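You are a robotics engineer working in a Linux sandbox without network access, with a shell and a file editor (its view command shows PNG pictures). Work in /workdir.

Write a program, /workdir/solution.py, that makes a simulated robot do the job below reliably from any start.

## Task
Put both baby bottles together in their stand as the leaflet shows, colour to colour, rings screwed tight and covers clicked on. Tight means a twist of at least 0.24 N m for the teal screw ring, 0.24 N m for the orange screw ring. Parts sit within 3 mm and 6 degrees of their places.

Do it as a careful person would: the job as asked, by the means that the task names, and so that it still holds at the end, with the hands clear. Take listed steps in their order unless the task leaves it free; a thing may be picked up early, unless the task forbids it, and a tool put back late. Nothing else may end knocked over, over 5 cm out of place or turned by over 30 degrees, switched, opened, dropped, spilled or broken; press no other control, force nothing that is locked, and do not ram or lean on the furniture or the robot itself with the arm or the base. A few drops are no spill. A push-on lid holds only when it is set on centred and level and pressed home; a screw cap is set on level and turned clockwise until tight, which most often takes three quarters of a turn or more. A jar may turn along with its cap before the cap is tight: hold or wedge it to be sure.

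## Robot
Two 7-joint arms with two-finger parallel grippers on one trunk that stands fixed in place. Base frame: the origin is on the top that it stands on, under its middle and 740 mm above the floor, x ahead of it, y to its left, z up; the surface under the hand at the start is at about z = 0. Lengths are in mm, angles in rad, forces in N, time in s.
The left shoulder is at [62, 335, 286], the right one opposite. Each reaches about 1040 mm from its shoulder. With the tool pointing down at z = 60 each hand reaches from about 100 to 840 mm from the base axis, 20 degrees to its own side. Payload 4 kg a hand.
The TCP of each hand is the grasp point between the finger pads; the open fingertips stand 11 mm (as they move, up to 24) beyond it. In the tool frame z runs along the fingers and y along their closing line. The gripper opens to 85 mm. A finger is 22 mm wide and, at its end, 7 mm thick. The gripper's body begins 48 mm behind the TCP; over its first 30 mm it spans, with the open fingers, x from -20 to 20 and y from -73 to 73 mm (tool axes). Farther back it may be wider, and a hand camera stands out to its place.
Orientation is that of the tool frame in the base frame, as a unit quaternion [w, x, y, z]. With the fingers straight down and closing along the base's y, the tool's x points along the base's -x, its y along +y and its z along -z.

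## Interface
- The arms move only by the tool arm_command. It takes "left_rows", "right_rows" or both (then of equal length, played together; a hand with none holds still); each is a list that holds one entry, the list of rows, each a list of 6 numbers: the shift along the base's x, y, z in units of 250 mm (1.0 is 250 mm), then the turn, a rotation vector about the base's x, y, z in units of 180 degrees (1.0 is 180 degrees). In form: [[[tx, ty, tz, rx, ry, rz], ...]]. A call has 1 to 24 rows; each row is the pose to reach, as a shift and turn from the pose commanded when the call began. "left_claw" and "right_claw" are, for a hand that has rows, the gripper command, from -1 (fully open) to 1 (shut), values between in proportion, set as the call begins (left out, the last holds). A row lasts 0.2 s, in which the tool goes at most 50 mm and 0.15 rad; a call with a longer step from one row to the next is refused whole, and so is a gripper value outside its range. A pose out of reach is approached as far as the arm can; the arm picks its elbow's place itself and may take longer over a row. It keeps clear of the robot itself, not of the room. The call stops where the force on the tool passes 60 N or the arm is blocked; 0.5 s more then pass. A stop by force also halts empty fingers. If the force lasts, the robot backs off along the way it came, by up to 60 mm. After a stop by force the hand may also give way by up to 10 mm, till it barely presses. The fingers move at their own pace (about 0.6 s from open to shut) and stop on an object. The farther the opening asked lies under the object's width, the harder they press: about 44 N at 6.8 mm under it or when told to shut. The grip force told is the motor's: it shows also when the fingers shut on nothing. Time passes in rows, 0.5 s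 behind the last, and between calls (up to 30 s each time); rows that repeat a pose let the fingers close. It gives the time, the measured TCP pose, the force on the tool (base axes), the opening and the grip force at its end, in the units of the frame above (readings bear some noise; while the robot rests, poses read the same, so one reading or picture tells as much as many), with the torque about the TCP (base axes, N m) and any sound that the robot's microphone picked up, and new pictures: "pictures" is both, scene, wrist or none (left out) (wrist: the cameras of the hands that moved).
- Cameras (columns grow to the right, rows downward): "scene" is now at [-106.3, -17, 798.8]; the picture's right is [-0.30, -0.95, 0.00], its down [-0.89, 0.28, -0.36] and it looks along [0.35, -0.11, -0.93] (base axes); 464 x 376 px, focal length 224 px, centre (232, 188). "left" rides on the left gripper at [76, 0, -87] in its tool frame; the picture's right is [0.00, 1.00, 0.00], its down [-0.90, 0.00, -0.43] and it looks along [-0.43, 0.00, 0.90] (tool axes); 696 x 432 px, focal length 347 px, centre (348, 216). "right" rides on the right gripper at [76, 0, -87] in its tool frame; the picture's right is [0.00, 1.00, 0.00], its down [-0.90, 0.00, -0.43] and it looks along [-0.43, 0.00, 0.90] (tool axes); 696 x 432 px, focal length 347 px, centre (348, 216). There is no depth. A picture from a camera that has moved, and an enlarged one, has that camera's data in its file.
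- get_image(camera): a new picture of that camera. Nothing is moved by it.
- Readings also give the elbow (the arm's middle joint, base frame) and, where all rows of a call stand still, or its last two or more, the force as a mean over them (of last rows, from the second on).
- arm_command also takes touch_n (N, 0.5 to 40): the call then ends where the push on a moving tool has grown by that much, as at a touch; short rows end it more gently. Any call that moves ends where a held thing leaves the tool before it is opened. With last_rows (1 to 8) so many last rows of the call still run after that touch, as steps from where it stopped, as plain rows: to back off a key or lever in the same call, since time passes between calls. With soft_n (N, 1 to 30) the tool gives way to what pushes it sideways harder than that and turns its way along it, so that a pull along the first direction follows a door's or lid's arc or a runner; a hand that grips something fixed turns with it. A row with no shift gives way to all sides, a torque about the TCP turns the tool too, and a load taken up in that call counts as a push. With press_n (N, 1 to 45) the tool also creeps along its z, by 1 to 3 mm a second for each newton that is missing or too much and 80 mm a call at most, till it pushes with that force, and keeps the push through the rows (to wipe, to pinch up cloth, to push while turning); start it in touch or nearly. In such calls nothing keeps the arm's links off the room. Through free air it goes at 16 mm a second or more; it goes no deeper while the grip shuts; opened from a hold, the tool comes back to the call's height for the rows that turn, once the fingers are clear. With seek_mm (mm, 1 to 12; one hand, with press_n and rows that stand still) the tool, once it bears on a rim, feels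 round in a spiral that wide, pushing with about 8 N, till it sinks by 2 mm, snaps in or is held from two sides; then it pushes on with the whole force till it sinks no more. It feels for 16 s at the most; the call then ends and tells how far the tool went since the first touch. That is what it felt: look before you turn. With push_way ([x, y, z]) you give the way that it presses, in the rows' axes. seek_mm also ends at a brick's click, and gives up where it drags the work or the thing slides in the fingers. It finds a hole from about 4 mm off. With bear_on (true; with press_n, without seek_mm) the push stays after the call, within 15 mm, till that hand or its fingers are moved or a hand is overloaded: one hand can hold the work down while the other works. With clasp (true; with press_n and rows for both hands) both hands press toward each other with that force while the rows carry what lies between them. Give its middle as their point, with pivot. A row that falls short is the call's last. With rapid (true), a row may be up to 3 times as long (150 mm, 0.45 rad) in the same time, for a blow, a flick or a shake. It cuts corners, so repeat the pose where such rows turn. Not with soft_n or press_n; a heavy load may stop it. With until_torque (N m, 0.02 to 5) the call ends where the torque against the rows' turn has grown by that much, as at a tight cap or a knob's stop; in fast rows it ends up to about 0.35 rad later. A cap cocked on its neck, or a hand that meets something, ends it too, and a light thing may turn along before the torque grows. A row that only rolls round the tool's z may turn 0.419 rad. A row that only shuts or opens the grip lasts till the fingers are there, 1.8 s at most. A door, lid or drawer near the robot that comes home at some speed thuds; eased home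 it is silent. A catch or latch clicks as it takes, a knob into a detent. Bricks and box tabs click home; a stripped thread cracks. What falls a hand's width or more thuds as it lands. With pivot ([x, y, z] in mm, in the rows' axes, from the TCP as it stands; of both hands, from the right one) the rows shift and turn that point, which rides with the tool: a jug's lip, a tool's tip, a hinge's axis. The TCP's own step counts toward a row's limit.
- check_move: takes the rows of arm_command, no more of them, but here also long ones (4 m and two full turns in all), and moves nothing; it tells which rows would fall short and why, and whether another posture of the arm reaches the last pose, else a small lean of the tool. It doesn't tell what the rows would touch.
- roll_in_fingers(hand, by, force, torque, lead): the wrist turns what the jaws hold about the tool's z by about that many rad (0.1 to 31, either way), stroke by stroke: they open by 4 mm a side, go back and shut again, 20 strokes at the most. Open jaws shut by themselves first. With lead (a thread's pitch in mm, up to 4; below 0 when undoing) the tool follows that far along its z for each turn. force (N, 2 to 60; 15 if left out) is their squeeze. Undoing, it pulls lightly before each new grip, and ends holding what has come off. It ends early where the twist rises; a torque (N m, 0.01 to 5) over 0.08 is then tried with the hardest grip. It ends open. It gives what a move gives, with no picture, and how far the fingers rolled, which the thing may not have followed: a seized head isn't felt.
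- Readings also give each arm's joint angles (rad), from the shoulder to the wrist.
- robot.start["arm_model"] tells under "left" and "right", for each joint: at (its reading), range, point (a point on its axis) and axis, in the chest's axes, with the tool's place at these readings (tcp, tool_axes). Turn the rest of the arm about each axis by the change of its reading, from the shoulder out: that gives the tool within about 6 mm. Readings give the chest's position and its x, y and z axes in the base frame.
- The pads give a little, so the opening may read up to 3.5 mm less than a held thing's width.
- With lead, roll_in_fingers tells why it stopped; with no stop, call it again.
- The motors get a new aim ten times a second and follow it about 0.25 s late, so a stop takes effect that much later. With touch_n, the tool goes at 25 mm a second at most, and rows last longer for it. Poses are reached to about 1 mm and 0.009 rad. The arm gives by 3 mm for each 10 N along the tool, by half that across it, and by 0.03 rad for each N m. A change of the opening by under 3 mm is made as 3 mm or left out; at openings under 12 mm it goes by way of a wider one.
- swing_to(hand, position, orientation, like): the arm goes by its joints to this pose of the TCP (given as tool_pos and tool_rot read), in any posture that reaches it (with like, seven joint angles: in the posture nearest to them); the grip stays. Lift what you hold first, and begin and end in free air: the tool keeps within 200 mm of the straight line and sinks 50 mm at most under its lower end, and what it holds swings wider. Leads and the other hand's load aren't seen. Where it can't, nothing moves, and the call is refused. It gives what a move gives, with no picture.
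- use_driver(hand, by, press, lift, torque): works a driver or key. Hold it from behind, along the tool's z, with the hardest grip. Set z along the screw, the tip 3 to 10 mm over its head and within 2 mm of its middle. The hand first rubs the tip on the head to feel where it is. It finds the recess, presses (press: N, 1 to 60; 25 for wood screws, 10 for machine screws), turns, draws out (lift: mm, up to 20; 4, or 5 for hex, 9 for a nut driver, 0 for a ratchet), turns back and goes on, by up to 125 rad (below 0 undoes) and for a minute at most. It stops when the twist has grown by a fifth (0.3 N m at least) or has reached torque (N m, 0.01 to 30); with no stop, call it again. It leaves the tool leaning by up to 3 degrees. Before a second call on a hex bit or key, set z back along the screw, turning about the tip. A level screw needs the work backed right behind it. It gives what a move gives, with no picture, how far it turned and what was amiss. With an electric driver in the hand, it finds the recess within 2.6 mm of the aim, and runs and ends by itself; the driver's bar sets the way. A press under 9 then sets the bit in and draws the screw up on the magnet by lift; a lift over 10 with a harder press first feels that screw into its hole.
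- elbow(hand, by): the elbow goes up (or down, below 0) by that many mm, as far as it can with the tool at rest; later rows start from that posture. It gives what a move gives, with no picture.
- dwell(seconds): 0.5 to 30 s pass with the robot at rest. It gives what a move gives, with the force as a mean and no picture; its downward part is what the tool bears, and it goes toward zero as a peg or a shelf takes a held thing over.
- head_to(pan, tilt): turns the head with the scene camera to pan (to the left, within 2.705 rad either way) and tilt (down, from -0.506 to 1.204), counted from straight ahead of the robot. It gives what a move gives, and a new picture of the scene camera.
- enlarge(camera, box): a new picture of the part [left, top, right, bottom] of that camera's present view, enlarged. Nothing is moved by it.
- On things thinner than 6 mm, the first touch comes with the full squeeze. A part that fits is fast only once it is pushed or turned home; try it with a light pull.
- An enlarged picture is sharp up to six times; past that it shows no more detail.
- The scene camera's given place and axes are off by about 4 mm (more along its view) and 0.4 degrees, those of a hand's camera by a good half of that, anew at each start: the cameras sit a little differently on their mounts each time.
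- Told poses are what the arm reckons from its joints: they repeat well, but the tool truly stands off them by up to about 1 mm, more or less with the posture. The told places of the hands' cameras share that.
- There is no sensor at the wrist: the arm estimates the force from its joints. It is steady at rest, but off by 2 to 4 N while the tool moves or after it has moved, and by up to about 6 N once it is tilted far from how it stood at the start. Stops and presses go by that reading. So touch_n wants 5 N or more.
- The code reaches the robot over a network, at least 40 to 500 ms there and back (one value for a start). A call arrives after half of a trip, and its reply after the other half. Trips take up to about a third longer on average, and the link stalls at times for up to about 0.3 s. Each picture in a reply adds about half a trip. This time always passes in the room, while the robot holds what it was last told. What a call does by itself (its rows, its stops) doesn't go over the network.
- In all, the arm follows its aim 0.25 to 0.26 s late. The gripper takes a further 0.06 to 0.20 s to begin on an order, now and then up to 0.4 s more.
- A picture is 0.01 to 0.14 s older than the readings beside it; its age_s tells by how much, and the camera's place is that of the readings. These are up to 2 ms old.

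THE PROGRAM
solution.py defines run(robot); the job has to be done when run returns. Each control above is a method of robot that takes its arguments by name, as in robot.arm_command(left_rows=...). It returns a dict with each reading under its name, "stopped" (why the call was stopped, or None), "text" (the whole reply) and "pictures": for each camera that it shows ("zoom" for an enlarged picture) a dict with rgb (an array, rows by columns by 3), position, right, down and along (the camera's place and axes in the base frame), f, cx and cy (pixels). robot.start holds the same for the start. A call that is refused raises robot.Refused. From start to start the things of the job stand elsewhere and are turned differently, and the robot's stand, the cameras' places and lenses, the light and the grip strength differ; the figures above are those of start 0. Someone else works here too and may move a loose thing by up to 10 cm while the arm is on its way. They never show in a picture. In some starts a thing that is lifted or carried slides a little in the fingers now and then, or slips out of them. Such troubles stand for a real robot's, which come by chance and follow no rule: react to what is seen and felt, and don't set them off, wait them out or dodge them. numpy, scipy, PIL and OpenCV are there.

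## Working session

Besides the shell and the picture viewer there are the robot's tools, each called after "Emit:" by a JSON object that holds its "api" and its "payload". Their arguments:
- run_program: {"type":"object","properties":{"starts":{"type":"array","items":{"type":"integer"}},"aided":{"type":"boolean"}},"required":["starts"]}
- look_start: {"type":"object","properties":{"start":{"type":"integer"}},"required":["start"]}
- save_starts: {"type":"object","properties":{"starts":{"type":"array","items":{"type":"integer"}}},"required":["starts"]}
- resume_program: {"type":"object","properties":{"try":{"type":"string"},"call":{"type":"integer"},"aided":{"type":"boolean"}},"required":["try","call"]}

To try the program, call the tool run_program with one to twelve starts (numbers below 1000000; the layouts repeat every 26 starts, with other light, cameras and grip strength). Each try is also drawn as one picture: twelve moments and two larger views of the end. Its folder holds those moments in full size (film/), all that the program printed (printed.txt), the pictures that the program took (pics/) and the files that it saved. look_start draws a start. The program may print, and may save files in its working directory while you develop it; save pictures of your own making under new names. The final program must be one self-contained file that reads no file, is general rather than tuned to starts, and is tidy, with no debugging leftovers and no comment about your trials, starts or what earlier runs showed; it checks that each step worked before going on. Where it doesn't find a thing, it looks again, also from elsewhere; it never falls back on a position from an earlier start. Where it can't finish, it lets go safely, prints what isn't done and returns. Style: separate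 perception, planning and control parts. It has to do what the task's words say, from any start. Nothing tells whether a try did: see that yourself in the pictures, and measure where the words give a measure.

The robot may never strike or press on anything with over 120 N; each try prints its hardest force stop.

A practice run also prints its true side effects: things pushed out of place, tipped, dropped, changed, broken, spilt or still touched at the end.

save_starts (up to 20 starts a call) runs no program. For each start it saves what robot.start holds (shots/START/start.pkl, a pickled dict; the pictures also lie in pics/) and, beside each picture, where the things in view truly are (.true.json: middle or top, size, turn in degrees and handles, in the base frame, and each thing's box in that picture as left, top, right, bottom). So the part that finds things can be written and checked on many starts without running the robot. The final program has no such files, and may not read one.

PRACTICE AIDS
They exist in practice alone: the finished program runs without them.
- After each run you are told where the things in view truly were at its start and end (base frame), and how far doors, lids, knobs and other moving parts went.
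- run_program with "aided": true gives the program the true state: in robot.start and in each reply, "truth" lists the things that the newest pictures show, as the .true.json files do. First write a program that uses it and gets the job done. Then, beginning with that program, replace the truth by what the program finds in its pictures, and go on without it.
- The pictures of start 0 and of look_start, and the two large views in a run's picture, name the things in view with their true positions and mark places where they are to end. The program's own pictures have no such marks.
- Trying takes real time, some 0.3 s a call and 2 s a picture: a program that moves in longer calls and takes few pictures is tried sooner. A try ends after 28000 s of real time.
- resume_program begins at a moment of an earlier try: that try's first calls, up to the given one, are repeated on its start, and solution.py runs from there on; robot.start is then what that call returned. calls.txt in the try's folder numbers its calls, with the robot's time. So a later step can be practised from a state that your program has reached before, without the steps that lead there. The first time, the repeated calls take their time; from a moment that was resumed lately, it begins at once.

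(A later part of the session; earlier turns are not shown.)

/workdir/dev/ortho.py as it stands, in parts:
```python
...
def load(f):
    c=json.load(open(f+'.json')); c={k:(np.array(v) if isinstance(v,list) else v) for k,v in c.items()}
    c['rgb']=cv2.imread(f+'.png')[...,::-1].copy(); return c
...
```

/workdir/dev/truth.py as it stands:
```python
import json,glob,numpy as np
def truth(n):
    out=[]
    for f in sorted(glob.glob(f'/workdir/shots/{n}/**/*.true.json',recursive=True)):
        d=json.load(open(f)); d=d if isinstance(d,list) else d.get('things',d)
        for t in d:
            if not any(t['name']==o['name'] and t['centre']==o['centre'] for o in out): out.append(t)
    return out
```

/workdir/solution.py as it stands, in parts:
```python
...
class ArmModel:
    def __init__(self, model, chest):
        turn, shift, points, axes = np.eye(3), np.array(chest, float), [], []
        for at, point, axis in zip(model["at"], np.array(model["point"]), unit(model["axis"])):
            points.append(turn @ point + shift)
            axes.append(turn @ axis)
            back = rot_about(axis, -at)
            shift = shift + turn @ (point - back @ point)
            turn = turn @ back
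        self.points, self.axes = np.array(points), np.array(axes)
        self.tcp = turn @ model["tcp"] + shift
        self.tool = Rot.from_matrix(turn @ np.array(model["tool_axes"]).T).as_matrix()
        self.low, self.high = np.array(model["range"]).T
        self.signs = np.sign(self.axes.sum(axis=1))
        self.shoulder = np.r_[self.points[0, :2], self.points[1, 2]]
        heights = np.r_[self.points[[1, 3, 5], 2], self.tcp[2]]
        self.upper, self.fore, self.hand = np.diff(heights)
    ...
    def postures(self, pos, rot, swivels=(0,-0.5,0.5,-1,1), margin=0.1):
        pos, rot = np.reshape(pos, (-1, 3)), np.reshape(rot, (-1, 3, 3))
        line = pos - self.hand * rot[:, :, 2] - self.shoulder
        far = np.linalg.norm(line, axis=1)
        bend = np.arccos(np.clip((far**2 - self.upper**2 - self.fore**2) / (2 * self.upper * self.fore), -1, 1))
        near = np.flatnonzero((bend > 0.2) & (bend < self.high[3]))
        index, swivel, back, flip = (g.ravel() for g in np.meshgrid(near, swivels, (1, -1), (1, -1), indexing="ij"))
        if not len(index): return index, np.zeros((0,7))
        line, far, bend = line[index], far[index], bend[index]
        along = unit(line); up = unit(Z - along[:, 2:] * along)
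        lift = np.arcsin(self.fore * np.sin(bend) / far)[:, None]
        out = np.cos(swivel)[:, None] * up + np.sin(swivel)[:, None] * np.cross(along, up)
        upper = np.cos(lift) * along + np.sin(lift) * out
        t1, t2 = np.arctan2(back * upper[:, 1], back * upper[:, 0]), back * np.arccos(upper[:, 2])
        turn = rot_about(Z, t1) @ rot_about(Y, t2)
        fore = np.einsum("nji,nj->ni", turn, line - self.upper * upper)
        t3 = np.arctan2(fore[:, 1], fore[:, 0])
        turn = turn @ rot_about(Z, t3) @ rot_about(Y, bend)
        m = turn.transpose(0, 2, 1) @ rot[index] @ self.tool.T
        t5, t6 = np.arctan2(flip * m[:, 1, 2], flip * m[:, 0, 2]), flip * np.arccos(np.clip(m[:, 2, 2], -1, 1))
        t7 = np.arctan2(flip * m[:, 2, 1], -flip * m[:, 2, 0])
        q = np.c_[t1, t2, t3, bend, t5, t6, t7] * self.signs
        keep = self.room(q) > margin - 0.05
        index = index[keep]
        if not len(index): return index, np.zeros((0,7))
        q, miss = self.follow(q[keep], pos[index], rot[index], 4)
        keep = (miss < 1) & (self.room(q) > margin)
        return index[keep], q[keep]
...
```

```bash
cd /workdir; mkdir -p src
cat > src/a_geometry.py <<'E'
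"""Puts two baby bottles together in their stand.

The file has five parts: geometry and the shapes of the things, perception, planning, control, and the job.
Lengths are in mm, angles in rad, forces in N. A pose is a 4 x 4 matrix.
"""
from dataclasses import dataclass, replace

import cv2
import numpy as np
from scipy import ndimage
from scipy.spatial.transform import Rotation

# ======================================================================================================================
# Geometry
# ======================================================================================================================

X, Y, Z = np.eye(3)
ORIGIN = np.zeros(3)


def unit(v):
    v = np.asarray(v, float)
    return v / np.maximum(np.linalg.norm(v, axis=-1, keepdims=True), 1e-12)


def rot_about(axis, angle):
    """Rotation matrices about one unit axis, for an angle or an array of angles."""
    x, y, z = axis
    k = np.array([[0, -z, y], [z, 0, -x], [-y, x, 0.0]])
    angle = np.asarray(angle, float)[..., None, None]
    return np.eye(3) + np.sin(angle) * k + (1 - np.cos(angle)) * (k @ k)


def frame(pos=ORIGIN, rot=np.eye(3)):
    pos, rot = np.asarray(pos, float), np.asarray(rot, float)
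    pose = np.zeros(np.broadcast_shapes(pos.shape[:-1], rot.shape[:-2]) + (4, 4))
    pose[..., :3, :3], pose[..., :3, 3], pose[..., 3, 3] = rot, pos, 1
    return pose


def turn(axis, angle):
    return frame(ORIGIN, rot_about(axis, angle))


def moved(pose, shift):
    return frame(pose[..., :3, 3] + shift, pose[..., :3, :3])


def backed(tool, distance):
    """A tool pose drawn back along its fingers."""
    return moved(tool, -distance * tool[..., :3, 2])


def apply(pose, points):
    return points @ np.swapaxes(pose[..., :3, :3], -1, -2) + pose[..., None, :3, 3]


def along(pos, axis):
    """The pose with z along the axis and y level."""
    axis = unit(axis)
    side = unit(np.cross(Z, axis)) if abs(axis[2]) < 0.99999 else Y
    side = unit(side - axis * (side @ axis))
    return frame(pos, np.c_[np.cross(side, axis), side, axis])


def tilt_of(pose):
    return float(np.arccos(np.clip(pose[2, 2], -1, 1)))


def distance(a, b):
    return float(np.linalg.norm(a[:3, 3] - b[:3, 3]))


def circle(radius, height, x=0.0, y=0.0, count=48):
    angle = np.linspace(0, 2 * np.pi, count, endpoint=False)
    return np.c_[x + radius * np.cos(angle), y + radius * np.sin(angle), np.full(count, float(height))]


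def lathe(*profile, x=0.0):
    """Points of a convex body of revolution, from pairs of radius and height."""
    return np.concatenate([circle(radius, height, x) for radius, height in profile])


def box(xs, ys, zs):
    return np.array([(x, y, z) for x in xs for y in ys for z in zs], float)


E
cat > src/b_shapes.py <<'E'
# ======================================================================================================================
# The things. Each is a union of convex pieces, with its origin in the middle of its lower end and z along its axis.
# ======================================================================================================================

COLOURS = ("teal", "orange")
WELLS = {"teal": -48.0, "orange": 48.0}  # along the stand's x, which points to its rounder end
ORDER = ("bottle", "vent", "teat", "ring", "cover")

PLATE = np.concatenate([circle(r, h, x, y) for h in (0, 6) for r, x, s in ((20, -70, 22), (40, 50, 2)) for y in (s, -s)])
SHAPES = {
    "stand": [PLATE] + [lathe((32.5, 6), (32.5, 34), x=x) for x in WELLS.values()],
    "bottle": [lathe((25, 0), (27, 3), (27, 78), (26.3, 84.5), (20.2, 90.3)), lathe((20.4, 90.3), (20.4, 106.3))],
    "vent": [lathe((3.5, 0), (3.5, 70)), lathe((3.5, 70), (14.5, 85.5), (16, 88.5), (16, 91.5)),
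             lathe((19.2, 91.5), (19.2, 94)), lathe((8.5, 94), (8.5, 103), (7, 106))],
    "teat": [lathe((19.2, 0), (19.2, 2.5)), lathe((14.8, 2.5), (14.8, 8.5), (13, 14.5), (6, 20)),
             lathe((5.2, 20), (5.7, 31), (5.3, 33.3), (3, 35.7))],
    "ring": [lathe((26.5, 0), (26.5, 8.5)), lathe((24.2, 8.5), (24.2, 18.4), (22.3, 20.4))],
    "cover": [lathe((26.7, 0), (26.7, 15), (26, 25), (24.7, 30), (20.5, 41), (14, 45.5), (4, 47))],
    "holder": [lathe((30, 0), (30, 5)), lathe((8, 5), (8, 66))],
    "leaflet": [np.r_[box((-210, 210), (-96, 96), (0,)), box((-210, 210), (0,), (265,))]],
}


@dataclass(frozen=True)
class Fitting:
    """How a kind of part is gripped and where it goes."""
    seat: float  # height of its origin above the table when it is set on
    entry: float  # how far it is lowered into or over what lies under it
    grip_at: float  # height on the part of the lowest point of the fingers
    width: float  # its width there
    squeeze: float  # the opening asked to hold it
    leans: tuple  # angles between the fingers and its axis, the best first


UPRIGHT_LEANS = (0, 0.3, -0.3, 0.6, -0.6, 0.8, 0.95)
FITTINGS = {
    "bottle": Fitting(7, 28, 91.5, 40.4, 35, UPRIGHT_LEANS),
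    "vent": Fitting(21, 94, 94.8, 17, 12.5, (-0.7, -0.55, -0.9, -0.4)),
    "teat": Fitting(115, 13, 3.5, 29.6, 26.6, UPRIGHT_LEANS),
    "ring": Fitting(106, 46, 1.5, 53, 47, UPRIGHT_LEANS),
    "cover": Fitting(109.5, 43, 2.5, 53.4, 51.5, UPRIGHT_LEANS),
}
RING_TIGHT = 100.4  # height of a ring that is screwed home
RING_LEDGE = 8.5


@dataclass(eq=False)
class Thing:
    kind: str
    pose: np.ndarray
    colour: str = None
    well: str = None  # the colour of the well in which it is mounted

    def pieces(self):
        return [apply(self.pose, piece) for piece in SHAPES[self.kind]]

    def middle(self):
        return apply(self.pose, np.concatenate(SHAPES[self.kind]).mean(axis=0)[None])[0]

    def __str__(self):
        return f"{self.colour} {self.kind}" if self.colour else self.kind


class World:
    """What is known of the table: its things, and its edges that may have a wall."""

    def __init__(self):
        self.things = []
        self.edges = []  # (outward normal, offset, may have a wall)

    def all(self, kind):
        return [thing for thing in self.things if thing.kind == kind]

    def loose(self, kind, colour):
        return [thing for thing in self.all(kind) if not thing.well and thing.colour in (None, colour)]

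    def mounted(self, well):
        return [thing for thing in self.things if thing.well == well]

    def seat(self, kind, well):
        """The pose at which a part is set on."""
        stack = self.mounted(well)
        if stack:
            x, y = max(stack, key=lambda thing: ORDER.index(thing.kind)).pose[:2, 3]
        else:
            x, y, _ = apply(self.all("stand")[0].pose, WELLS[well] * X[None])[0]
        return frame([x, y, FITTINGS[kind].seat])


def finger_tip(width):
    """How far the fingertips stand beyond the TCP."""
    return 24.3 - 57.15 * (1 - np.sqrt(1 - (width / 114.3 - 0.1) ** 2))


def gripper_pieces(width):
    """The hand in the tool frame, as groups of balls (x, y, z, radius)."""
    tip, half = finger_tip(width), width / 2
    crank = 0.58 - np.arcsin((half - 5.7) / 57.15)
    pivot = np.array([half + 7.5, tip - 44.5])
    heel, knuckle = pivot + (18, -6.5), np.array([30.6 + 31.7 * np.cos(crank), -83.5 + 31.7 * np.sin(crank)])
    pad = [(x, half + y, tip - z, r) for x in (-7, 7) for y, z, r in ((3.6, 4, 3.6), (4, 13, 4), (5, 23, 5), (6, 33, 6))]
    links = [(x, *(a + t * (b - a)), 9) for x in (-6, 6)
             for a, b, steps in ((heel, knuckle, (0, 0.5, 1)), (pivot, np.array([13.2, -77.5]), (0, 0.4))) for t in steps]
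    body = [(0, 16, -68, 20), (0, -16, -68, 20), (0, 0, -105, 39), (0, 0, -140, 40), (0, 0, -195, 46), (0, 0, -250, 48),
            (-42, 0, -90, 16), (-42, 0, -114, 16), (81, 0, -99, 25), (60, 20, -146, 29), (60, -20, -146, 29)]
    mirror = np.array([1, -1, 1, 1])
    return [np.array(pad), pad * mirror, np.array(links), links * mirror, np.array(body, float)]


E
cat > src/d_planning.py <<'E'
# ======================================================================================================================
# Planning: arm model, clearance, paths and grasps
# ======================================================================================================================

DOWN = frame(ORIGIN, np.diag([-1.0, 1, -1]))  # the fingers straight down
SPINS = np.linspace(0, 2 * np.pi, 24, endpoint=False)
HOVER = 70  # how far the hand stands back to look at what it is about to reach for
DIRECTIONS = np.concatenate([circle(np.cos(e), np.sin(e), count=16) for e in np.radians([-68, -45, -20, 0, 20, 45, 68])]
                            + [[Z, -Z]])


class ArmModel:
    """Kinematics of one arm, for many postures at once."""

    def __init__(self, model, chest):
        rot, shift, points, axes = np.eye(3), np.array(chest, float), [], []
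        for at, point, axis in zip(model["at"], np.array(model["point"]), unit(model["axis"])):
            points.append(rot @ point + shift)
            axes.append(rot @ axis)
            back = rot_about(axis, -at)
            shift = shift + rot @ (point - back @ point)
            rot = rot @ back
        self.points, self.axes = np.array(points), np.array(axes)
        self.tcp = rot @ model["tcp"] + shift
        self.tool = Rotation.from_matrix(rot @ np.array(model["tool_axes"]).T).as_matrix()
        self.low, self.high = np.array(model["range"]).T
        self.signs = np.sign(self.axes.sum(axis=1))
        self.shoulder = np.r_[self.points[0, :2], self.points[1, 2]]
        self.upper, self.fore, self.hand = np.diff(np.r_[self.points[[1, 3, 5], 2], self.tcp[2]])

    def forward(self, q):
        """The tool poses, and a point on each joint's axis with that axis."""
        q = np.atleast_2d(q)
        rot, shift = np.tile(np.eye(3), (len(q), 1, 1)), np.zeros((len(q), 3))
        points, axes = np.empty((len(q), 7, 3)), np.empty((len(q), 7, 3))
        for j in range(7):
            points[:, j] = rot @ self.points[j] + shift
            axes[:, j] = rot @ self.axes[j]
            rot = rot @ rot_about(self.axes[j], q[:, j])
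            shift = points[:, j] - rot @ self.points[j]
        return frame(rot @ self.tcp + shift, rot @ self.tool), points, axes

    def follow(self, q, goal, rounds=4):
        """The postures next to q that reach the goals, and by how much they miss them."""
        q = np.array(np.atleast_2d(q))
        for left in range(rounds, -1, -1):
            tool, points, axes = self.forward(q)
            twist = np.cross(tool[:, :3, :3], goal[..., :3, :3], axis=-2).sum(axis=-1) / 2
            miss = np.c_[goal[..., :3, 3] - tool[:, :3, 3], 300 * twist]
            if left:
                jac = np.concatenate([np.cross(axes, tool[:, None, :3, 3] - points), 300 * axes], axis=2)
                gram = jac.transpose(0, 2, 1) @ jac + 60 * np.eye(6)
                q += np.clip((jac @ np.linalg.solve(gram, miss[..., None]))[..., 0], -0.3, 0.3)
        return q, np.linalg.norm(miss, axis=1)

    def postures(self, goals, swivels=(0, -0.45, 0.45, -0.9, 0.9)):
        """Postures that reach the goals with the elbow swivelled out of its highest place; with each its goal's index."""
        line = goals[:, :3, 3] - self.hand * goals[:, :3, 2] - self.shoulder
        far = np.linalg.norm(line, axis=1)
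        bend = np.arccos(np.clip((far**2 - self.upper**2 - self.fore**2) / (2 * self.upper * self.fore), -1, 1))
        near = np.flatnonzero((bend > 0.2) & (bend < self.high[3]))
        index, swivel, back, flip = (g.ravel() for g in np.meshgrid(near, swivels, (1, -1), (1, -1), indexing="ij"))
        line, far, bend = line[index], far[index], bend[index]
        out = unit(line)
        up = unit(Z - out[:, 2:] * out)
        lift = np.arcsin(self.fore * np.sin(bend) / far)[:, None]
        side = np.cos(swivel)[:, None] * up + np.sin(swivel)[:, None] * np.cross(out, up)
        upper = np.cos(lift) * out + np.sin(lift) * side
        q1, q2 = np.arctan2(back * upper[:, 1], back * upper[:, 0]), back * np.arccos(np.clip(upper[:, 2], -1, 1))
        rot = rot_about(Z, q1) @ rot_about(Y, q2)
        fore = np.einsum("nji,nj->ni", rot, line - self.upper * upper)
        q3 = np.arctan2(fore[:, 1], fore[:, 0])
        m = (rot @ rot_about(Z, q3) @ rot_about(Y, bend)).transpose(0, 2, 1) @ goals[index, :3, :3] @ self.tool.T
        q5, q6 = np.arctan2(flip * m[:, 1, 2], flip * m[:, 0, 2]), flip * np.arccos(np.clip(m[:, 2, 2], -1, 1))
        q7 = np.arctan2(flip * m[:, 2, 1], -flip * m[:, 2, 0])
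        q = np.c_[q1, q2, q3, bend, q5, q6, q7] * self.signs
        keep = (self.room(q) > 0.03) & (np.abs(q1) < 2.4) & (np.abs(q3) < 2.2)
        index = index[keep]
        q, miss = self.follow(q[keep], goals[index])
        return index[miss < 1], q[miss < 1]

    def room(self, q):
        """The least angle that any joint has left to its end."""
        return np.minimum(q - self.low, self.high - q).min(axis=-1)

    def awkwardness(self, q):
        """Grows near the joints' ends and near postures in which a straight move needs fast joints."""
        def under(limit, value):
            return np.maximum(0, 1 - value / limit)
        return 3 * under(0.45, self.room(q)) + 2 * under(0.7, q[:, 3]) + 2 * under(0.45, np.abs(q[:, 5]))

    def balls(self, q, hand):
        """Centres and radii of balls that cover the upper arm (4), the forearm (5) and the given hand."""
        tool, points, _ = self.forward(q)
        shoulder, elbow, wrist = (points[:, j, None] for j in (1, 3, 5))
        upper = shoulder + np.array([0.3, 0.53, 0.77, 1])[:, None] * (elbow - shoulder)
        fore = elbow + np.linspace(0.2, 1, 5)[:, None] * (wrist - elbow)
        centres = np.concatenate([upper, fore, apply(tool, hand[:, :3])], axis=1)
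        return centres, np.r_[56, 56, 56, 63, 54, 52, 50, 50, 55, hand[:, 3]]


class Solid:
    """A convex obstacle, with the gap that close work needs from it and the gap that a path should keep."""

    def __init__(self, points, radius=0.0, rot=np.eye(3), need=3.0, wish=35.0):
        self.normals = DIRECTIONS @ rot.T
        self.offsets = (points @ self.normals.T).max(axis=0) + radius
        self.centre = (points.min(axis=0) + points.max(axis=0)) / 2
        self.size = np.linalg.norm(points - self.centre, axis=1).max() + radius
        self.need, self.wish = need, wish

    @classmethod
    def rod(cls, start, end, radius, need):
        return cls(np.array([start, end], float), radius, along(start, np.subtract(end, start))[:3, :3], need, need + 20)

    def gaps(self, centres, radii):
        offset = centres - self.centre
        gaps = np.sqrt(np.einsum("nsi,nsi->ns", offset, offset)) - self.size - radii
        rows, columns = np.nonzero(gaps < self.wish + 10)
        gaps[rows, columns] = (centres[rows, columns] @ self.normals.T - self.offsets).max(axis=1) - radii[columns]
        return gaps.min(axis=1)


@dataclass
class Wall:
    """All that lies beyond a plane."""
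    normal: np.ndarray
    offset: float
    need: float
    wish: float

    def gaps(self, centres, radii):
        return (self.offset - centres @ self.normal - radii).min(axis=1)


MAST = [Solid(lathe((52, 0), (52, 35)), need=10, wish=30), Solid(box((-130, 72), (-30, 30), (35, 115)), need=12),
        Solid.rod((0, 0, 100), (-150, 0, 700), 28, 25), Solid.rod((-150, 0, 800), (-150, 0, 830), 110, 25)]


def hand_balls(width, load=None):
    """Balls that cover the hand, and points of the load, which is a thing whose pose is in the tool frame."""
    balls = gripper_pieces(width)
    if load:
        points = np.concatenate(load.pieces())[::8]
        balls.append(np.c_[points, np.zeros(len(points))])
    return np.concatenate(balls)


class Space:
    """The free space of one arm."""

    def __init__(self, arm, world, other, other_q, close=(), absent=()):
        """The hand may brush the things in close; those in absent are left out."""
        self.arm = arm
        self.solids = [Wall(-Z, 0, 0.3, 40)] + MAST
        self.solids += [Wall(normal, offset, 5, 25) for normal, offset, walled in world.edges if walled]
        for thing in world.things:
            if thing not in absent:
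                need = -2.5 if thing in close else 12 if thing.kind == "leaflet" else 3
                self.solids += [Solid(piece, rot=thing.pose[:3, :3], need=need) for piece in thing.pieces()]
        self.column = Solid.rod(arm.shoulder * (1, 1, 0), arm.shoulder, 55, 12)
        self.solids.append(Solid.rod(other.shoulder * (1, 1, 0), other.shoulder, 60, 15))
        tool, points, _ = (value[0] for value in other.forward(other_q))
        joints = [other.shoulder, points[3], points[5], backed(tool, 195)[:3, 3]]
        self.solids += [Solid.rod(a, b, radius, 15) for a, b, radius in zip(joints, joints[1:], (62, 56, 50))]
        *fingers, body = gripper_pieces(66)
        self.solids += [Solid(apply(tool, group[:, :3]), group[:, 3].max(), tool[:3, :3], 6, 20)
                        for group in fingers + list(body[:, None])]
        self.need = np.array([solid.need for solid in self.solids] + [self.column.need, 12])
        self.wish = np.array([solid.wish for solid in self.solids] + [self.column.wish, 30])

    def gaps(self, q, hand):
        """For each posture, the gaps to all obstacles and to the arm itself."""
        centres, radii = self.arm.balls(q, hand)
        own = np.linalg.norm(centres[:, :3, None] - centres[:, None, 9:], axis=3) - radii[:3, None] - radii[9:]
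        gaps = [solid.gaps(centres, radii) for solid in self.solids]
        return np.stack(gaps + [self.column.gaps(centres[:, 5:], radii[5:]), own.min(axis=(1, 2))], axis=1)

    def spare(self, q, hand):
        """The least gap beyond what is needed, the table aside, or below 0 where the arm meets something."""
        spare = self.gaps(q, hand) - self.need
        return np.where(spare[:, 0] < 0, spare[:, 0], spare[:, 1:].min(axis=1))

    def hand_fits(self, tools, hand):
        centres = apply(tools, hand[:, :3])
        return np.all([solid.gaps(centres, hand[:, 3]) > solid.need for solid in self.solids], axis=0)

    def track(self, q, starts, goals, hand):
        """Follows straight moves of the tool. Gives the last postures and a cost, which is infinite where it fails."""
        q, cost = q.copy(), np.zeros(len(q))
        shift = goals[:, :3, 3] - starts[:, :3, 3]
        steps = int(np.linalg.norm(shift, axis=1).max(initial=0) // 36) + 1
        for step in range(1, steps + 1):
            live = np.flatnonzero(np.isfinite(cost))
            after, miss = self.arm.follow(q[live], moved(goals[live], shift[live] * (step / steps - 1)), 3)
            smooth = (miss < 1.5) & (np.abs(after - q[live]).max(axis=1, initial=0) < 0.45)
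            cost[live] = np.maximum(cost[live], np.where(smooth, self.cost(after, hand), np.inf))
            q[live] = after
        return q, cost

    def cost(self, q, hand):
        spare = self.spare(q, hand)
        cost = self.arm.awkwardness(q) + 2 * np.maximum(0, 1 - spare / 15)
        return np.where((spare > 0) & (self.arm.room(q) > 0.07), cost, np.inf)

    def options(self, tools, hand, ways):
        """Postures at the tool poses from which each way, a list of (poses, hand), can be followed.

        Gives the index of the pose, the cost, and the postures at the end of each way."""
        fits = np.flatnonzero(self.hand_fits(tools, hand))
        index, q = self.arm.postures(tools[fits])
        index, ends = fits[index], []
        cost = self.cost(q, hand)
        for way in ways:
            starts, end = tools, q
            for goals, way_hand in way:
                keep = np.isfinite(cost)
                index, cost, q, end, ends = index[keep], cost[keep], q[keep], end[keep], [e[keep] for e in ends]
                end, way_cost = self.track(end, starts[index], goals[index], way_hand)
                cost, starts = np.maximum(cost, way_cost), goals
            ends.append(end)
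        keep = np.isfinite(cost)
        cost = cost + 0.3 * np.abs(q[:, 2])
        return index[keep], cost[keep], [end[keep] for end in ends]

    def path(self, start, goal, hand, rng):
        """Postures between which the joints can move in straight lines from start to goal, or None."""
        at_ends = self.gaps(np.array([start, goal]), hand).min(axis=0)
        for wish in (self.wish, (self.wish + self.need) / 2):
            limit = np.minimum(wish, at_ends - np.clip(0.25 * (at_ends - self.need), 1.5, None))

            def advance(a, b):
                """The farthest free posture on the line from a to b."""
                steps = np.linspace(a, b, int(np.abs(b - a) @ (40, 40, 30, 30, 18, 18, 6) / 1.5) + 2)
                blocked = np.flatnonzero((self.gaps(steps[1:], hand) < limit).any(axis=1))
                return steps[blocked[0]] if len(blocked) else b

            way = self.connect(start, goal, advance, rng)
            if way:
                return self.shorten(way, advance, rng)
        return None

    def connect(self, start, goal, advance, rng):
        """Grows a tree of postures from each end until the two meet."""
        if advance(start, goal) is goal:
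            return [start, goal]
        trees = [[start]], [[goal]]
        for attempt in range(250):
            own, other = trees[attempt % 2], trees[1 - attempt % 2]
            aim = start + rng.random() * (goal - start) + rng.normal(0, 0.3 + attempt / 200, 7)
            aim[1] *= rng.random()
            aim = np.clip(aim, self.arm.low + 0.15, self.arm.high - 0.15)
            branch = min(own, key=lambda b: np.abs(b[-1] - aim).sum())
            new = branch[-1] + 0.85 * (advance(branch[-1], aim) - branch[-1])
            if np.abs(new - branch[-1]).max() > 0.05:
                own.append(branch + [new])
                meet = min(other, key=lambda b: np.abs(b[-1] - new).sum())
                if advance(meet[-1], new) is new:
                    way = own[-1] + meet[::-1]
                    return way if own is trees[0] else way[::-1]
        return None

    def shorten(self, way, advance, rng):
        def free(a, b):
            return advance(a, b) is b
        for _ in range(12):
            for i in range(len(way) - 2, 0, -1):
                before, after = way[i - 1], way[i + 1]
                nearer = way[i] + (before + rng.random() * (after - before) - way[i]) * rng.uniform(0.2, 0.6, 7)
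                if free(before, after):
                    del way[i]
                elif free(before, nearer) and free(nearer, after):
                    way[i] = nearer
        return [q for a, b in zip(way, way[1:]) for q in self.split(a, b)]

    def split(self, a, b):
        """Cuts a joint move into swings in which the tool keeps near a straight line."""
        places = self.arm.forward(np.linspace(a, b, 13))[0][:, :3, 3]
        stray = np.linalg.norm(places - np.linspace(places[0], places[-1], 13), axis=1).max()
        if stray < 130 and places[:, 2].min() > places[[0, -1], 2].min() - 25:
            return [b]
        return self.split(a, (a + b) / 2) + self.split((a + b) / 2, b)


@dataclass
class Grasp:
    side: str
    tool: np.ndarray  # the tool's pose in the part's frame, as the part lies
    hold: np.ndarray  # the part's pose in the tool frame, once it is held
    opening: float
    squeeze: float
    posture: np.ndarray = None  # at the hover pose
    lifted: np.ndarray = None  # the posture after the lift
    lift: float = 0.0
    cost: float = 0.0
    key: tuple = ()


def pinch(height, width, lean, spin=0.0):
    """The tool's pose in a part's frame, with the lowest point of the pads on the part's axis at the given height."""
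    corner = 6 * np.clip(-lean / 0.45, -1, 1)
    drop = 5 + (6 - abs(corner)) * abs(np.sin(lean))
    return frame((height + drop) * Z) @ turn(Z, spin) @ turn(Y, lean) @ DOWN @ frame([-corner, 0, 5 - finger_tip(width)])


class Planner:
    """Chooses hands, grasps and postures. It moves nothing."""

    def __init__(self, arms, world, postures):
        self.arms, self.world, self.postures = arms, world, postures
        self.rng = np.random.default_rng(1)
        self.failed = set()  # keys of grasps that the robot could not carry out

    def other(self, side):
        return next(name for name in self.arms if name != side)

    def space(self, side, other_q=None, **kinds):
        other = self.other(side)
        other_q = self.postures(other) if other_q is None else other_q
        return Space(self.arms[side], self.world, self.arms[other], other_q, **kinds)

    def free_space(self, side, **kinds):
        """The space of an arm while the other one rests."""
        return self.space(side, self.rest(self.other(side)), **kinds)

    def rest(self, side):
        """A raised posture that is out of the other arm's way and out of the head camera's view."""
        arm = self.arms[side]
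        q = np.array([[swing, 0.05, 0, 0.9, 0, 0.5, 0] for swing in (0, 0.3, -0.3, 0.6, -0.6)]) * arm.signs
        centres, radii = arm.balls(q, hand_balls(85))
        gaps = [Wall(normal, offset, 0, 0).gaps(centres[:, 4:], radii[4:]) for normal, offset, walled in self.world.edges if walled]
        q = q[np.argmax(np.min(gaps + [np.full(len(q), 30)], axis=0))]
        q[6] = self.postures(side)[6]
        return q

    def effort(self, side, q):
        return 0.35 * np.abs(q - self.postures(side)).max(axis=-1)

    def ways_to_grip(self, part):
        """Groups of grasps from which the part can be mounted; within a group they differ by a spin about its axis."""
        fit = FITTINGS[part.kind]
        for rank, lean in enumerate(fit.leans):
            tools = np.array([pinch(fit.grip_at, fit.width, lean, spin) for spin in SPINS])
            level = np.abs((part.pose @ tools)[:, 2, 1])
            yield lean, tools, np.linalg.inv(tools[0]), 0.45 * rank + 6 * level, fit.width + 20, fit.squeeze

    def ways_to_fetch(self, part):
        """Grasps that are only good for moving the part over the table. A lying vent is taken by its tube, which the
        closing fingers swing into line."""
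        if part.kind == "vent" and tilt_of(part.pose) > 1:
            spot = apply(part.pose, 40 * Z[None])[0]
            heading = np.arctan2(part.pose[1, 2], part.pose[0, 2])
            for lean in (0, 0.5, 0.8, 0.95):
                for spin in (0, np.pi):
                    skews = np.linspace(-0.9, 0.9, 13)
                    tools = frame(spot * (1, 1, 0)) @ np.array([pinch(2.5, 7, lean, heading + spin + s) for s in skews])
                    hold = np.linalg.inv(tools[6]) @ part.pose
                    yield (lean, spin), np.linalg.inv(part.pose) @ tools, hold, 1 + lean + 3 * np.abs(skews), 48, 2

    def picks(self, side, part, ways, count=40):
        """For each group of grasps, those that the arm can reach and lift from, the best first."""
        space = self.free_space(side, close=[part] + self.world.mounted(part.well or ""))
        for name, tools, hold, costs, opening, squeeze in ways:
            world_tools, hand = part.pose @ tools, hand_balls(opening)
            for lift in (max(110, 50 + FITTINGS[part.kind].entry), 60)[:1 if part.well else 2]:
                index, cost, (hover, lifted) = space.options(
                    world_tools, hand, [[(backed(world_tools, HOVER), hand)], [(moved(world_tools, lift * Z), hand)]])
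                if len(index):
                    break
            cost = cost + costs[index] + self.effort(side, hover)
            grasps = [Grasp(side, tools[index[i]], hold, opening, squeeze, hover[i], lifted[i], lift, cost[i],
                            (part, side, name, index[i])) for i in np.argsort(cost)]
            grasps = [grasp for grasp in grasps if grasp.key not in self.failed][:count]
            if grasps:
                yield grasps

    def places(self, side, part, hold, goal, entry, well=None):
        """Ways to set a held part down at the goal, turned at will about the vertical.

        Gives the tool poses, their costs and the postures from which the hand looks before it goes down."""
        space = self.free_space(side, close=self.world.mounted(well or ""), absent=[part])
        width = FITTINGS[part.kind].width
        hand, loaded = hand_balls(width + 14), hand_balls(width, Thing(part.kind, hold))
        tools = frame(goal[:3, 3]) @ turn(Z, SPINS) @ frame(ORIGIN, goal[:3, :3]) @ np.linalg.inv(hold)
        above = moved(tools, (entry + 12) * Z)
        index, cost, (look,) = space.options(tools, hand, [[(above, hand), (backed(above, HOVER), loaded)]])
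        return tools[index], cost, look

    def direct(self, part, well):
        """The best grasp with which one arm can both take the part and mount it, or None."""
        best, goal = None, self.world.seat(part.kind, well)
        for side in self.arms:
            idle = 0.8 * (np.abs(self.postures(side) - self.rest(side)).max() < 0.2)
            ways = (way for way in self.ways_to_grip(part) if not best or way[3].min() + idle < best.cost - 1)
            for grasps in self.picks(side, part, ways):
                _, costs, looks = self.places(side, part, grasps[0].hold, goal, FITTINGS[part.kind].entry, well)
                for grasp in grasps if len(costs) else ():
                    grasp.cost += idle + (costs + 0.35 * np.abs(looks - grasp.lifted).max(axis=1)).min()
                    best = grasp if not best or grasp.cost < best.cost else best
        return best

    def free_spots(self, part, side):
        """Clear places on the table for the part, the handiest first."""
        spots = np.array([(x, y, 0.0) for x in range(120, 800, 30) for y in range(-600, 601, 30)])
        solids = self.free_space(side, absent=[part]).solids[1:]
        clear = np.min([solid.gaps(spots[:, None] + 20 * Z, np.zeros(1)) for solid in solids]
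                       + [offset - spots @ normal - 40 for normal, offset, _ in self.world.edges], axis=0)
        reach = np.array([np.linalg.norm((spots - arm.shoulder)[:, :2], axis=1) for arm in self.arms.values()])
        cost = np.abs(reach - 430).max(axis=0) / 100 + np.maximum(0, 110 - clear) / 15 + self.rng.random(len(spots))
        return spots[clear > 60][np.argsort(cost[clear > 60])]

    def set_down(self, side, part, hold, lying, well=None):
        """A place on the table for a held part, tilted like the pose lying; with a well, one from which it can be
        mounted there. Gives the tool pose and the posture above it, or None."""
        middle = replace(part, pose=lying).middle() * (1, 1, 0)
        for spot in self.free_spots(part, side)[:8]:
            goal = moved(lying, spot - middle)
            pivot = frame(np.linalg.inv(goal)[:3] @ np.r_[spot, 1])
            tools, costs, looks = self.places(side, part, hold @ pivot, goal @ pivot, 30)
            for i in np.argsort(costs + self.effort(side, looks))[:12:4]:
                before, part.pose = part.pose, tools[i] @ hold
                good = not well or self.direct(part, well)
                part.pose = before
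                if good:
                    return tools[i], looks[i]
        return None

    def relay(self, part, well):
        """A grasp with which the part can be moved to a handier place, or None."""
        ways = list(self.ways_to_grip(part)) + list(self.ways_to_fetch(part))
        grasps = [group[0] for side in self.arms for group in self.picks(side, part, ways)]
        for grasp in sorted(grasps, key=lambda g: g.cost)[:4]:
            if self.set_down(grasp.side, part, grasp.hold, part.pose, well):
                return grasp
        return None


E
cat > dev/offline.py <<'E'
import sys,glob,pickle,time,json,numpy as np
sys.path.insert(0,'/workdir/dev')
from truth import truth
for f in sorted(glob.glob('/workdir/src/[abd]_*.py')): exec(compile(open(f).read(),f,'exec'))
exec(open('/workdir/dev/aid.py').read())
def setup(n):
    st=pickle.load(open(f'/workdir/shots/{n}/start.pkl','rb'))
    arms={s:ArmModel(st['arm_model'][s],st['chest position']) for s in('left','right')}
    w=World(); w.things=[thing_of(t) for t in truth(n)]
    lf=w.all('leaflet')[0]; nrm=lf.pose[:3,1]
    w.edges=[(nrm,lf.pose[:3,3]@nrm+135,True)]
    Q={s:np.array(st[s+'_joint angles']) for s in arms}
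    return st,arms,w,Q,Planner(arms,w,lambda s:Q[s])
E
cat > dev/aid.py <<'E'
def thing_of(t):
    n=t['name']; c=np.array(t['centre'],float); yaw=np.radians(t['yaw']); tl=np.radians(t['tilt'])
    kind=[k for s,k in (('leaflet','leaflet'),('stand','stand'),('holder','holder'),('vent','vent'),('teat','teat'),('ring','ring'),('cover','cover'),('star','bottle')) if s in n][0]
    colour='teal' if 'teal' in n else 'orange' if 'orange' in n else None
    H={'leaflet':265,'stand':34,'holder':66,'vent':106,'teat':35.7,'ring':20.4,'cover':47,'bottle':106.3}[kind]
    if kind in('leaflet','stand'): return Thing(kind,frame(c*(1,1,0),rot_about(Z,yaw)))
    ax=Z
    if kind=='vent' and t['tilt']>60: ax=np.array([np.sin(tl)*np.sin(yaw),-np.sin(tl)*np.cos(yaw),np.cos(tl)])
    p=c-ax*H/2
    if abs(p[2])<1.2 and t['tilt']<2: p[2]=0
    return Thing(kind,along(p,ax),colour)
E
cat > dev/t_plan.py <<'E'
exec(open('/workdir/dev/offline.py').read())
for n in map(int,sys.argv[1:]):
    st,arms,w,Q,P=setup(n); out=[]; t0=time.time()
    for s in arms: Q[s]=P.rest(s)
    for kind in ORDER:
        for col in COLOURS:
            c=w.loose(kind,col)
            if not c: out.append(kind+' missing'); continue
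            part=c[0]; g=P.direct(part,col); tag=''
            if not g:
                g=P.relay(part,col); tag='R'
            if not g: out.append(f'{kind} FAIL {part.pose[:2,3].round()}')
            else:
                nm=g.key[2]
                out.append(f"{kind[0]}{tag}{g.side[0]}{nm if not isinstance(nm,tuple) else 'tube%.1f'%nm[0]}:{g.cost:.1f}")
                o=P.other(g.side); Q[o]=P.rest(o)
                way=P.space(g.side).path(Q[g.side],g.posture,hand_balls(g.opening),P.rng)
                out[-1]+=f'/{len(way) if way else "NOPATH"}'; Q[g.side]=g.lifted
            part.pose=w.seat(kind,col); part.well=col
    print(n,'%.0fs'%(time.time()-t0),' '.join(out),flush=True)
E
export OMP_NUM_THREADS=1; python dev/t_plan.py 0 10
```

```text
0 12s bl0:1.5/3 bl0:0.5/1 vRrtube0.0:1.4/3 vent missing tl0.3:3.4/2 tl0:1.7/1 rl0.3:1.4/1 rl0.3:1.4/2 cl0:1.6/3 cl0:1.9/2
10 13s br0:1.8/2 br0.3:1.2/1 vr-0.9:4.3/1 vr-0.7:3.5/2 tr0:1.4/1 tr0.3:2.3/1 rr0:0.5/1 rr0.3:1.4/1 cl0.3:2.7/2 cl0.3:1.8/2
```

```bash
cd /workdir; export OMP_NUM_THREADS=1 OPENBLAS_NUM_THREADS=1; (python dev/t_plan.py 1 2 3 4 5 6 7 8 9 11 12 13 > /tmp/p1.txt 2>&1 &  python dev/t_plan.py 14 15 16 17 18 19 20 21 22 23 24 25 > /tmp/p2.txt 2>&1; wait); cat /tmp/p1.txt /tmp/p2.txt
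```

```text
1 13s br0:1.4/2 br0.6:2.1/1 vl-0.7:5.0/2 vl-0.7:3.6/2 tl0:1.6/2 tl0:1.5/2 rl0:0.6/2 rr0.3:2.1/2 cr0:1.2/2 cr0:1.3/2
2 22s br0:1.9/2 br0.6:2.6/3 vr-0.7:5.3/3 vRrtube0.0:1.7/3 tr0:1.7/2 tr0:1.5/2 rr0.3:2.2/2 rr0.6:3.2/2 cr0:1.6/2 cr0.3:1.9/2
3 17s br0:2.1/2 br0:0.5/1 vr-0.7:3.4/1 vr-0.7:3.3/1 tr0.3:2.7/1 tr0.3:3.3/2 rr0.3:1.7/2 rr0.95:4.5/1 cr0.3:2.1/2 cr0:1.2/2
4 19s br0:1.7/2 br0:0.6/1 vr-0.7:4.3/3 vRrtube0.5:2.3/2 tr0:1.8/2 tr0.3:2.3/1 rr-0.3:2.1/2 rr0.8:3.7/2 cr-0.3:3.1/3 cr0:1.3/2
5 16s bl0:1.7/3 bl0.3:1.4/2 vl-0.7:3.7/2 vRrtube0.0:1.4/2 tr0:1.4/1 tr0.3:2.5/1 rr0:0.9/1 rr0.3:1.4/1 cr0:1.7/1 cr0:1.3/1
6 16s bl0:1.6/2 bl0:0.8/1 vRltube0.8:2.7/1 vl-0.7:3.6/2 tr0:2.4/2 tl0:2.6/2 rl0:0.8/2 rl0:0.5/2 cl0.3:1.8/1 cl0.3:2.4/2
7 11s bl0.3:2.8/1 bl0:0.8/1 vl-0.7:4.0/2 vl-0.9:5.5/4 tl0:1.8/2 tl0:1.5/1 rl0:0.6/1 rl0:0.6/1 cl0.3:1.9/2 cr0:2.1/2
8 12s br0.3:2.3/1 br0.3:1.2/1 vent FAIL [996. -25.] vl-0.7:4.2/2 tr0.3:3.4/1 tl0:2.4/2 rl0:0.5/1 rl0:0.7/1 cl0:1.4/2 cl0:2.1/2
9 10s bl0.6:3.8/1 bl0:0.7/1 vl-0.9:5.6/2 vr-0.7:4.2/2 tr0.3:2.5/2 tl0:2.7/2 rl0.3:1.3/2 rl0.3:1.5/2 cl0.3:1.9/2 cl0:1.7/2
11 14s br0.3:2.0/2 bl0.3:2.2/1 vr-0.7:4.3/2 vRltube0.5:1.9/1 tl0.3:2.5/3 tl0:1.9/1 rl0.3:1.4/1 rr0:1.6/2 cr0.3:2.0/2 cr0.8:3.9/2
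12 15s br0:1.5/2 br0.3:1.3/1 vr-0.7:4.9/1 vRltube0.9:7.8/1 tr0:2.4/2 tr0:1.5/1 rr0.3:1.9/2 rr0.3:1.6/2 cr0:1.4/1 cr0:1.4/1
13 13s bl0.3:2.1/2 bl0:0.6/1 vl-0.9:6.0/1 vr-0.9:6.0/3 tl0.3:3.1/2 tl0.3:2.8/1 rl0.6:2.4/2 rl0.3:1.7/2 cl0.3:1.9/1 cl0.6:3.3/2
14 16s br0:1.5/2 br0.3:1.7/1 vr-0.7:4.2/3 vr-0.9:5.1/4 tr0.3:2.6/2 tr0:1.6/2 rr0:1.0/2 rr0.3:1.5/2 cr0:1.5/2 cr0.3:2.4/2
15 27s br0:1.7/2 br0:0.9/1 vl-0.7:4.8/3 vr-0.55:7.6/3 tr0:2.1/2 tr0.3:3.7/1 rr0.3:1.8/1 rr0:1.4/2 cr0:1.4/2 cr0:2.0/1
16 19s br0:1.6/2 br0:0.5/1 vr-0.7:6.5/3 vr-0.7:4.0/3 tr0:1.7/2 tr0:1.4/1 rr0:1.1/2 rr0.3:1.7/2 cr0:1.6/1 cr0.3:1.9/2
17 15s br0:1.7/2 br0:0.6/1 vl-0.7:5.1/2 vr-0.9:5.7/2 tl0.3:3.3/2 tr0:2.4/2 rr0:0.6/2 rr0.3:1.2/2 cr0:1.0/1 cr0.3:1.8/1
18 17s bl0.3:2.1/2 bl0:0.6/1 vr-0.9:7.2/2 vr-0.9:8.5/4 tr0:2.3/2 tr0:1.7/2 rr0.3:1.9/2 rr0.3:1.8/2 cr0:1.1/1 cr0.6:3.1/1
19 13s bl0.3:2.2/2 bl0:0.6/1 vl-0.7:4.1/2 vl-0.7:4.3/2 tl0:1.6/2 tl0:1.6/2 rl0.6:2.2/1 rl0:0.9/2 cl0.3:1.9/2 cl0.6:4.7/3
20 17s bl0:1.4/2 bl0:0.9/1 vRrtube0.0:1.8/2 vr-0.7:3.9/2 tr0:1.7/1 tl0:2.8/3 rl0:1.3/2 rl0:1.2/1 cover FAIL [974. -34.] cr0.3:2.7/2
21 15s bl0:1.5/2 bl-0.3:2.2/1 vl-0.9:6.4/2 vl-0.7:4.5/5 tr0:2.6/2 tr0.3:2.1/1 rl0:1.8/2 rr0:1.6/2 cl0:2.3/2 cr0:2.3/2
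22 14s bl0:1.8/2 bl0.3:1.3/1 vr-0.9:10.2/2 vRrtube0.0:1.6/1 tr0:1.8/1 tr0.8:5.2/2 rr0:0.8/2 rr0.3:1.1/2 cr0:1.8/2 cr0.3:2.0/2
23 10s bl0:1.6/2 bl0.8:3.9/1 vl-0.7:3.7/1 vent missing tl0:1.6/2 tl0:1.3/1 rl0:0.6/2 rl0:0.8/2 cl0.3:2.2/2 cl0.3:2.2/2
24 17s bl0:1.6/2 bl0:0.5/1 vl-0.7:3.3/1 vr-0.9:6.6/3 tl0:2.4/2 tr0:2.7/2 rr0:1.2/2 rr0.3:1.1/3 cl0.3:2.8/2 cl0.3:2.1/2
25 14s bl0:1.9/2 bl0.6:3.6/3 vl-0.7:3.9/2 vRltube0.0:1.5/2 tl0.3:2.7/2 tl0:2.0/1 rl0.3:1.9/2 rl0:1.0/2 cl0:2.2/2 cl0:1.3/1
```

```bash
cd /workdir; df -h . | tail -1; ls runs/019_start10 runs/019_start10/pics | head -14; cat runs/019_start10/pics/149_left.json | head -c 600; du -sh runs/019_start10/pics; grep -v "^\(left\|right\)_" runs/012_start10/printed.txt | head -5 | cut -c1-200
```

```text
/dev/vda        252G  1.7G   80G   3% /
runs/019_start10:
calls.txt
film
film.png
pics
printed.txt
solution.py

runs/019_start10/pics:
149_left.json
149_left.png
150_left.json
150_left.png
151_left.json
{"position": [157.8, -97.1, 147.7], "right": [0.8649, 0.502, -0.0029], "down": [0.4545, -0.7804, 0.4296], "along": [0.2135, -0.3728, -0.903], "f": 347.0, "cx": 348.0, "cy": 216.0, "age_s": 0.087}11M	runs/019_start10/pics
open 0.99 t 182.0 p [586.3, -62.1, 113.9] w 64.4 g 0.1 F [-0.6, 0.5, 0.9] T [-0.16, -0.26, 0.09] {}
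   None [('bottle st', [634.0, -60.0, 17.0], 3.0), ('teal star', [587.0, -62.0, 61.0], 47.0), ('teal scre', [587.0, -62.0, 111.0], 56.0)]
SHORT ['clock: 186.6', "right joints allow a turn about the tool's z of: [3.665, -3.665]", 'head pan, tilt: [-0.154, 0.871]', 'hardest press of base, trunk or arm so far: 45 N', 'stops so far: 1']
back 0.10 t 191.2 p [584.9, -63.1, 114.4] w 64.4 g 0.0 F [-1.3, 1.0, -0.7] T [-0.36, -0.05, 0.01] {}
   None [('bottle st', [634.0, -60.0, 17.0], 3.0), ('teal star', [587.0, -62.0, 61.0], 47.0), ('teal scre', [587.0, -62.0, 111.0], 56.0)]
```

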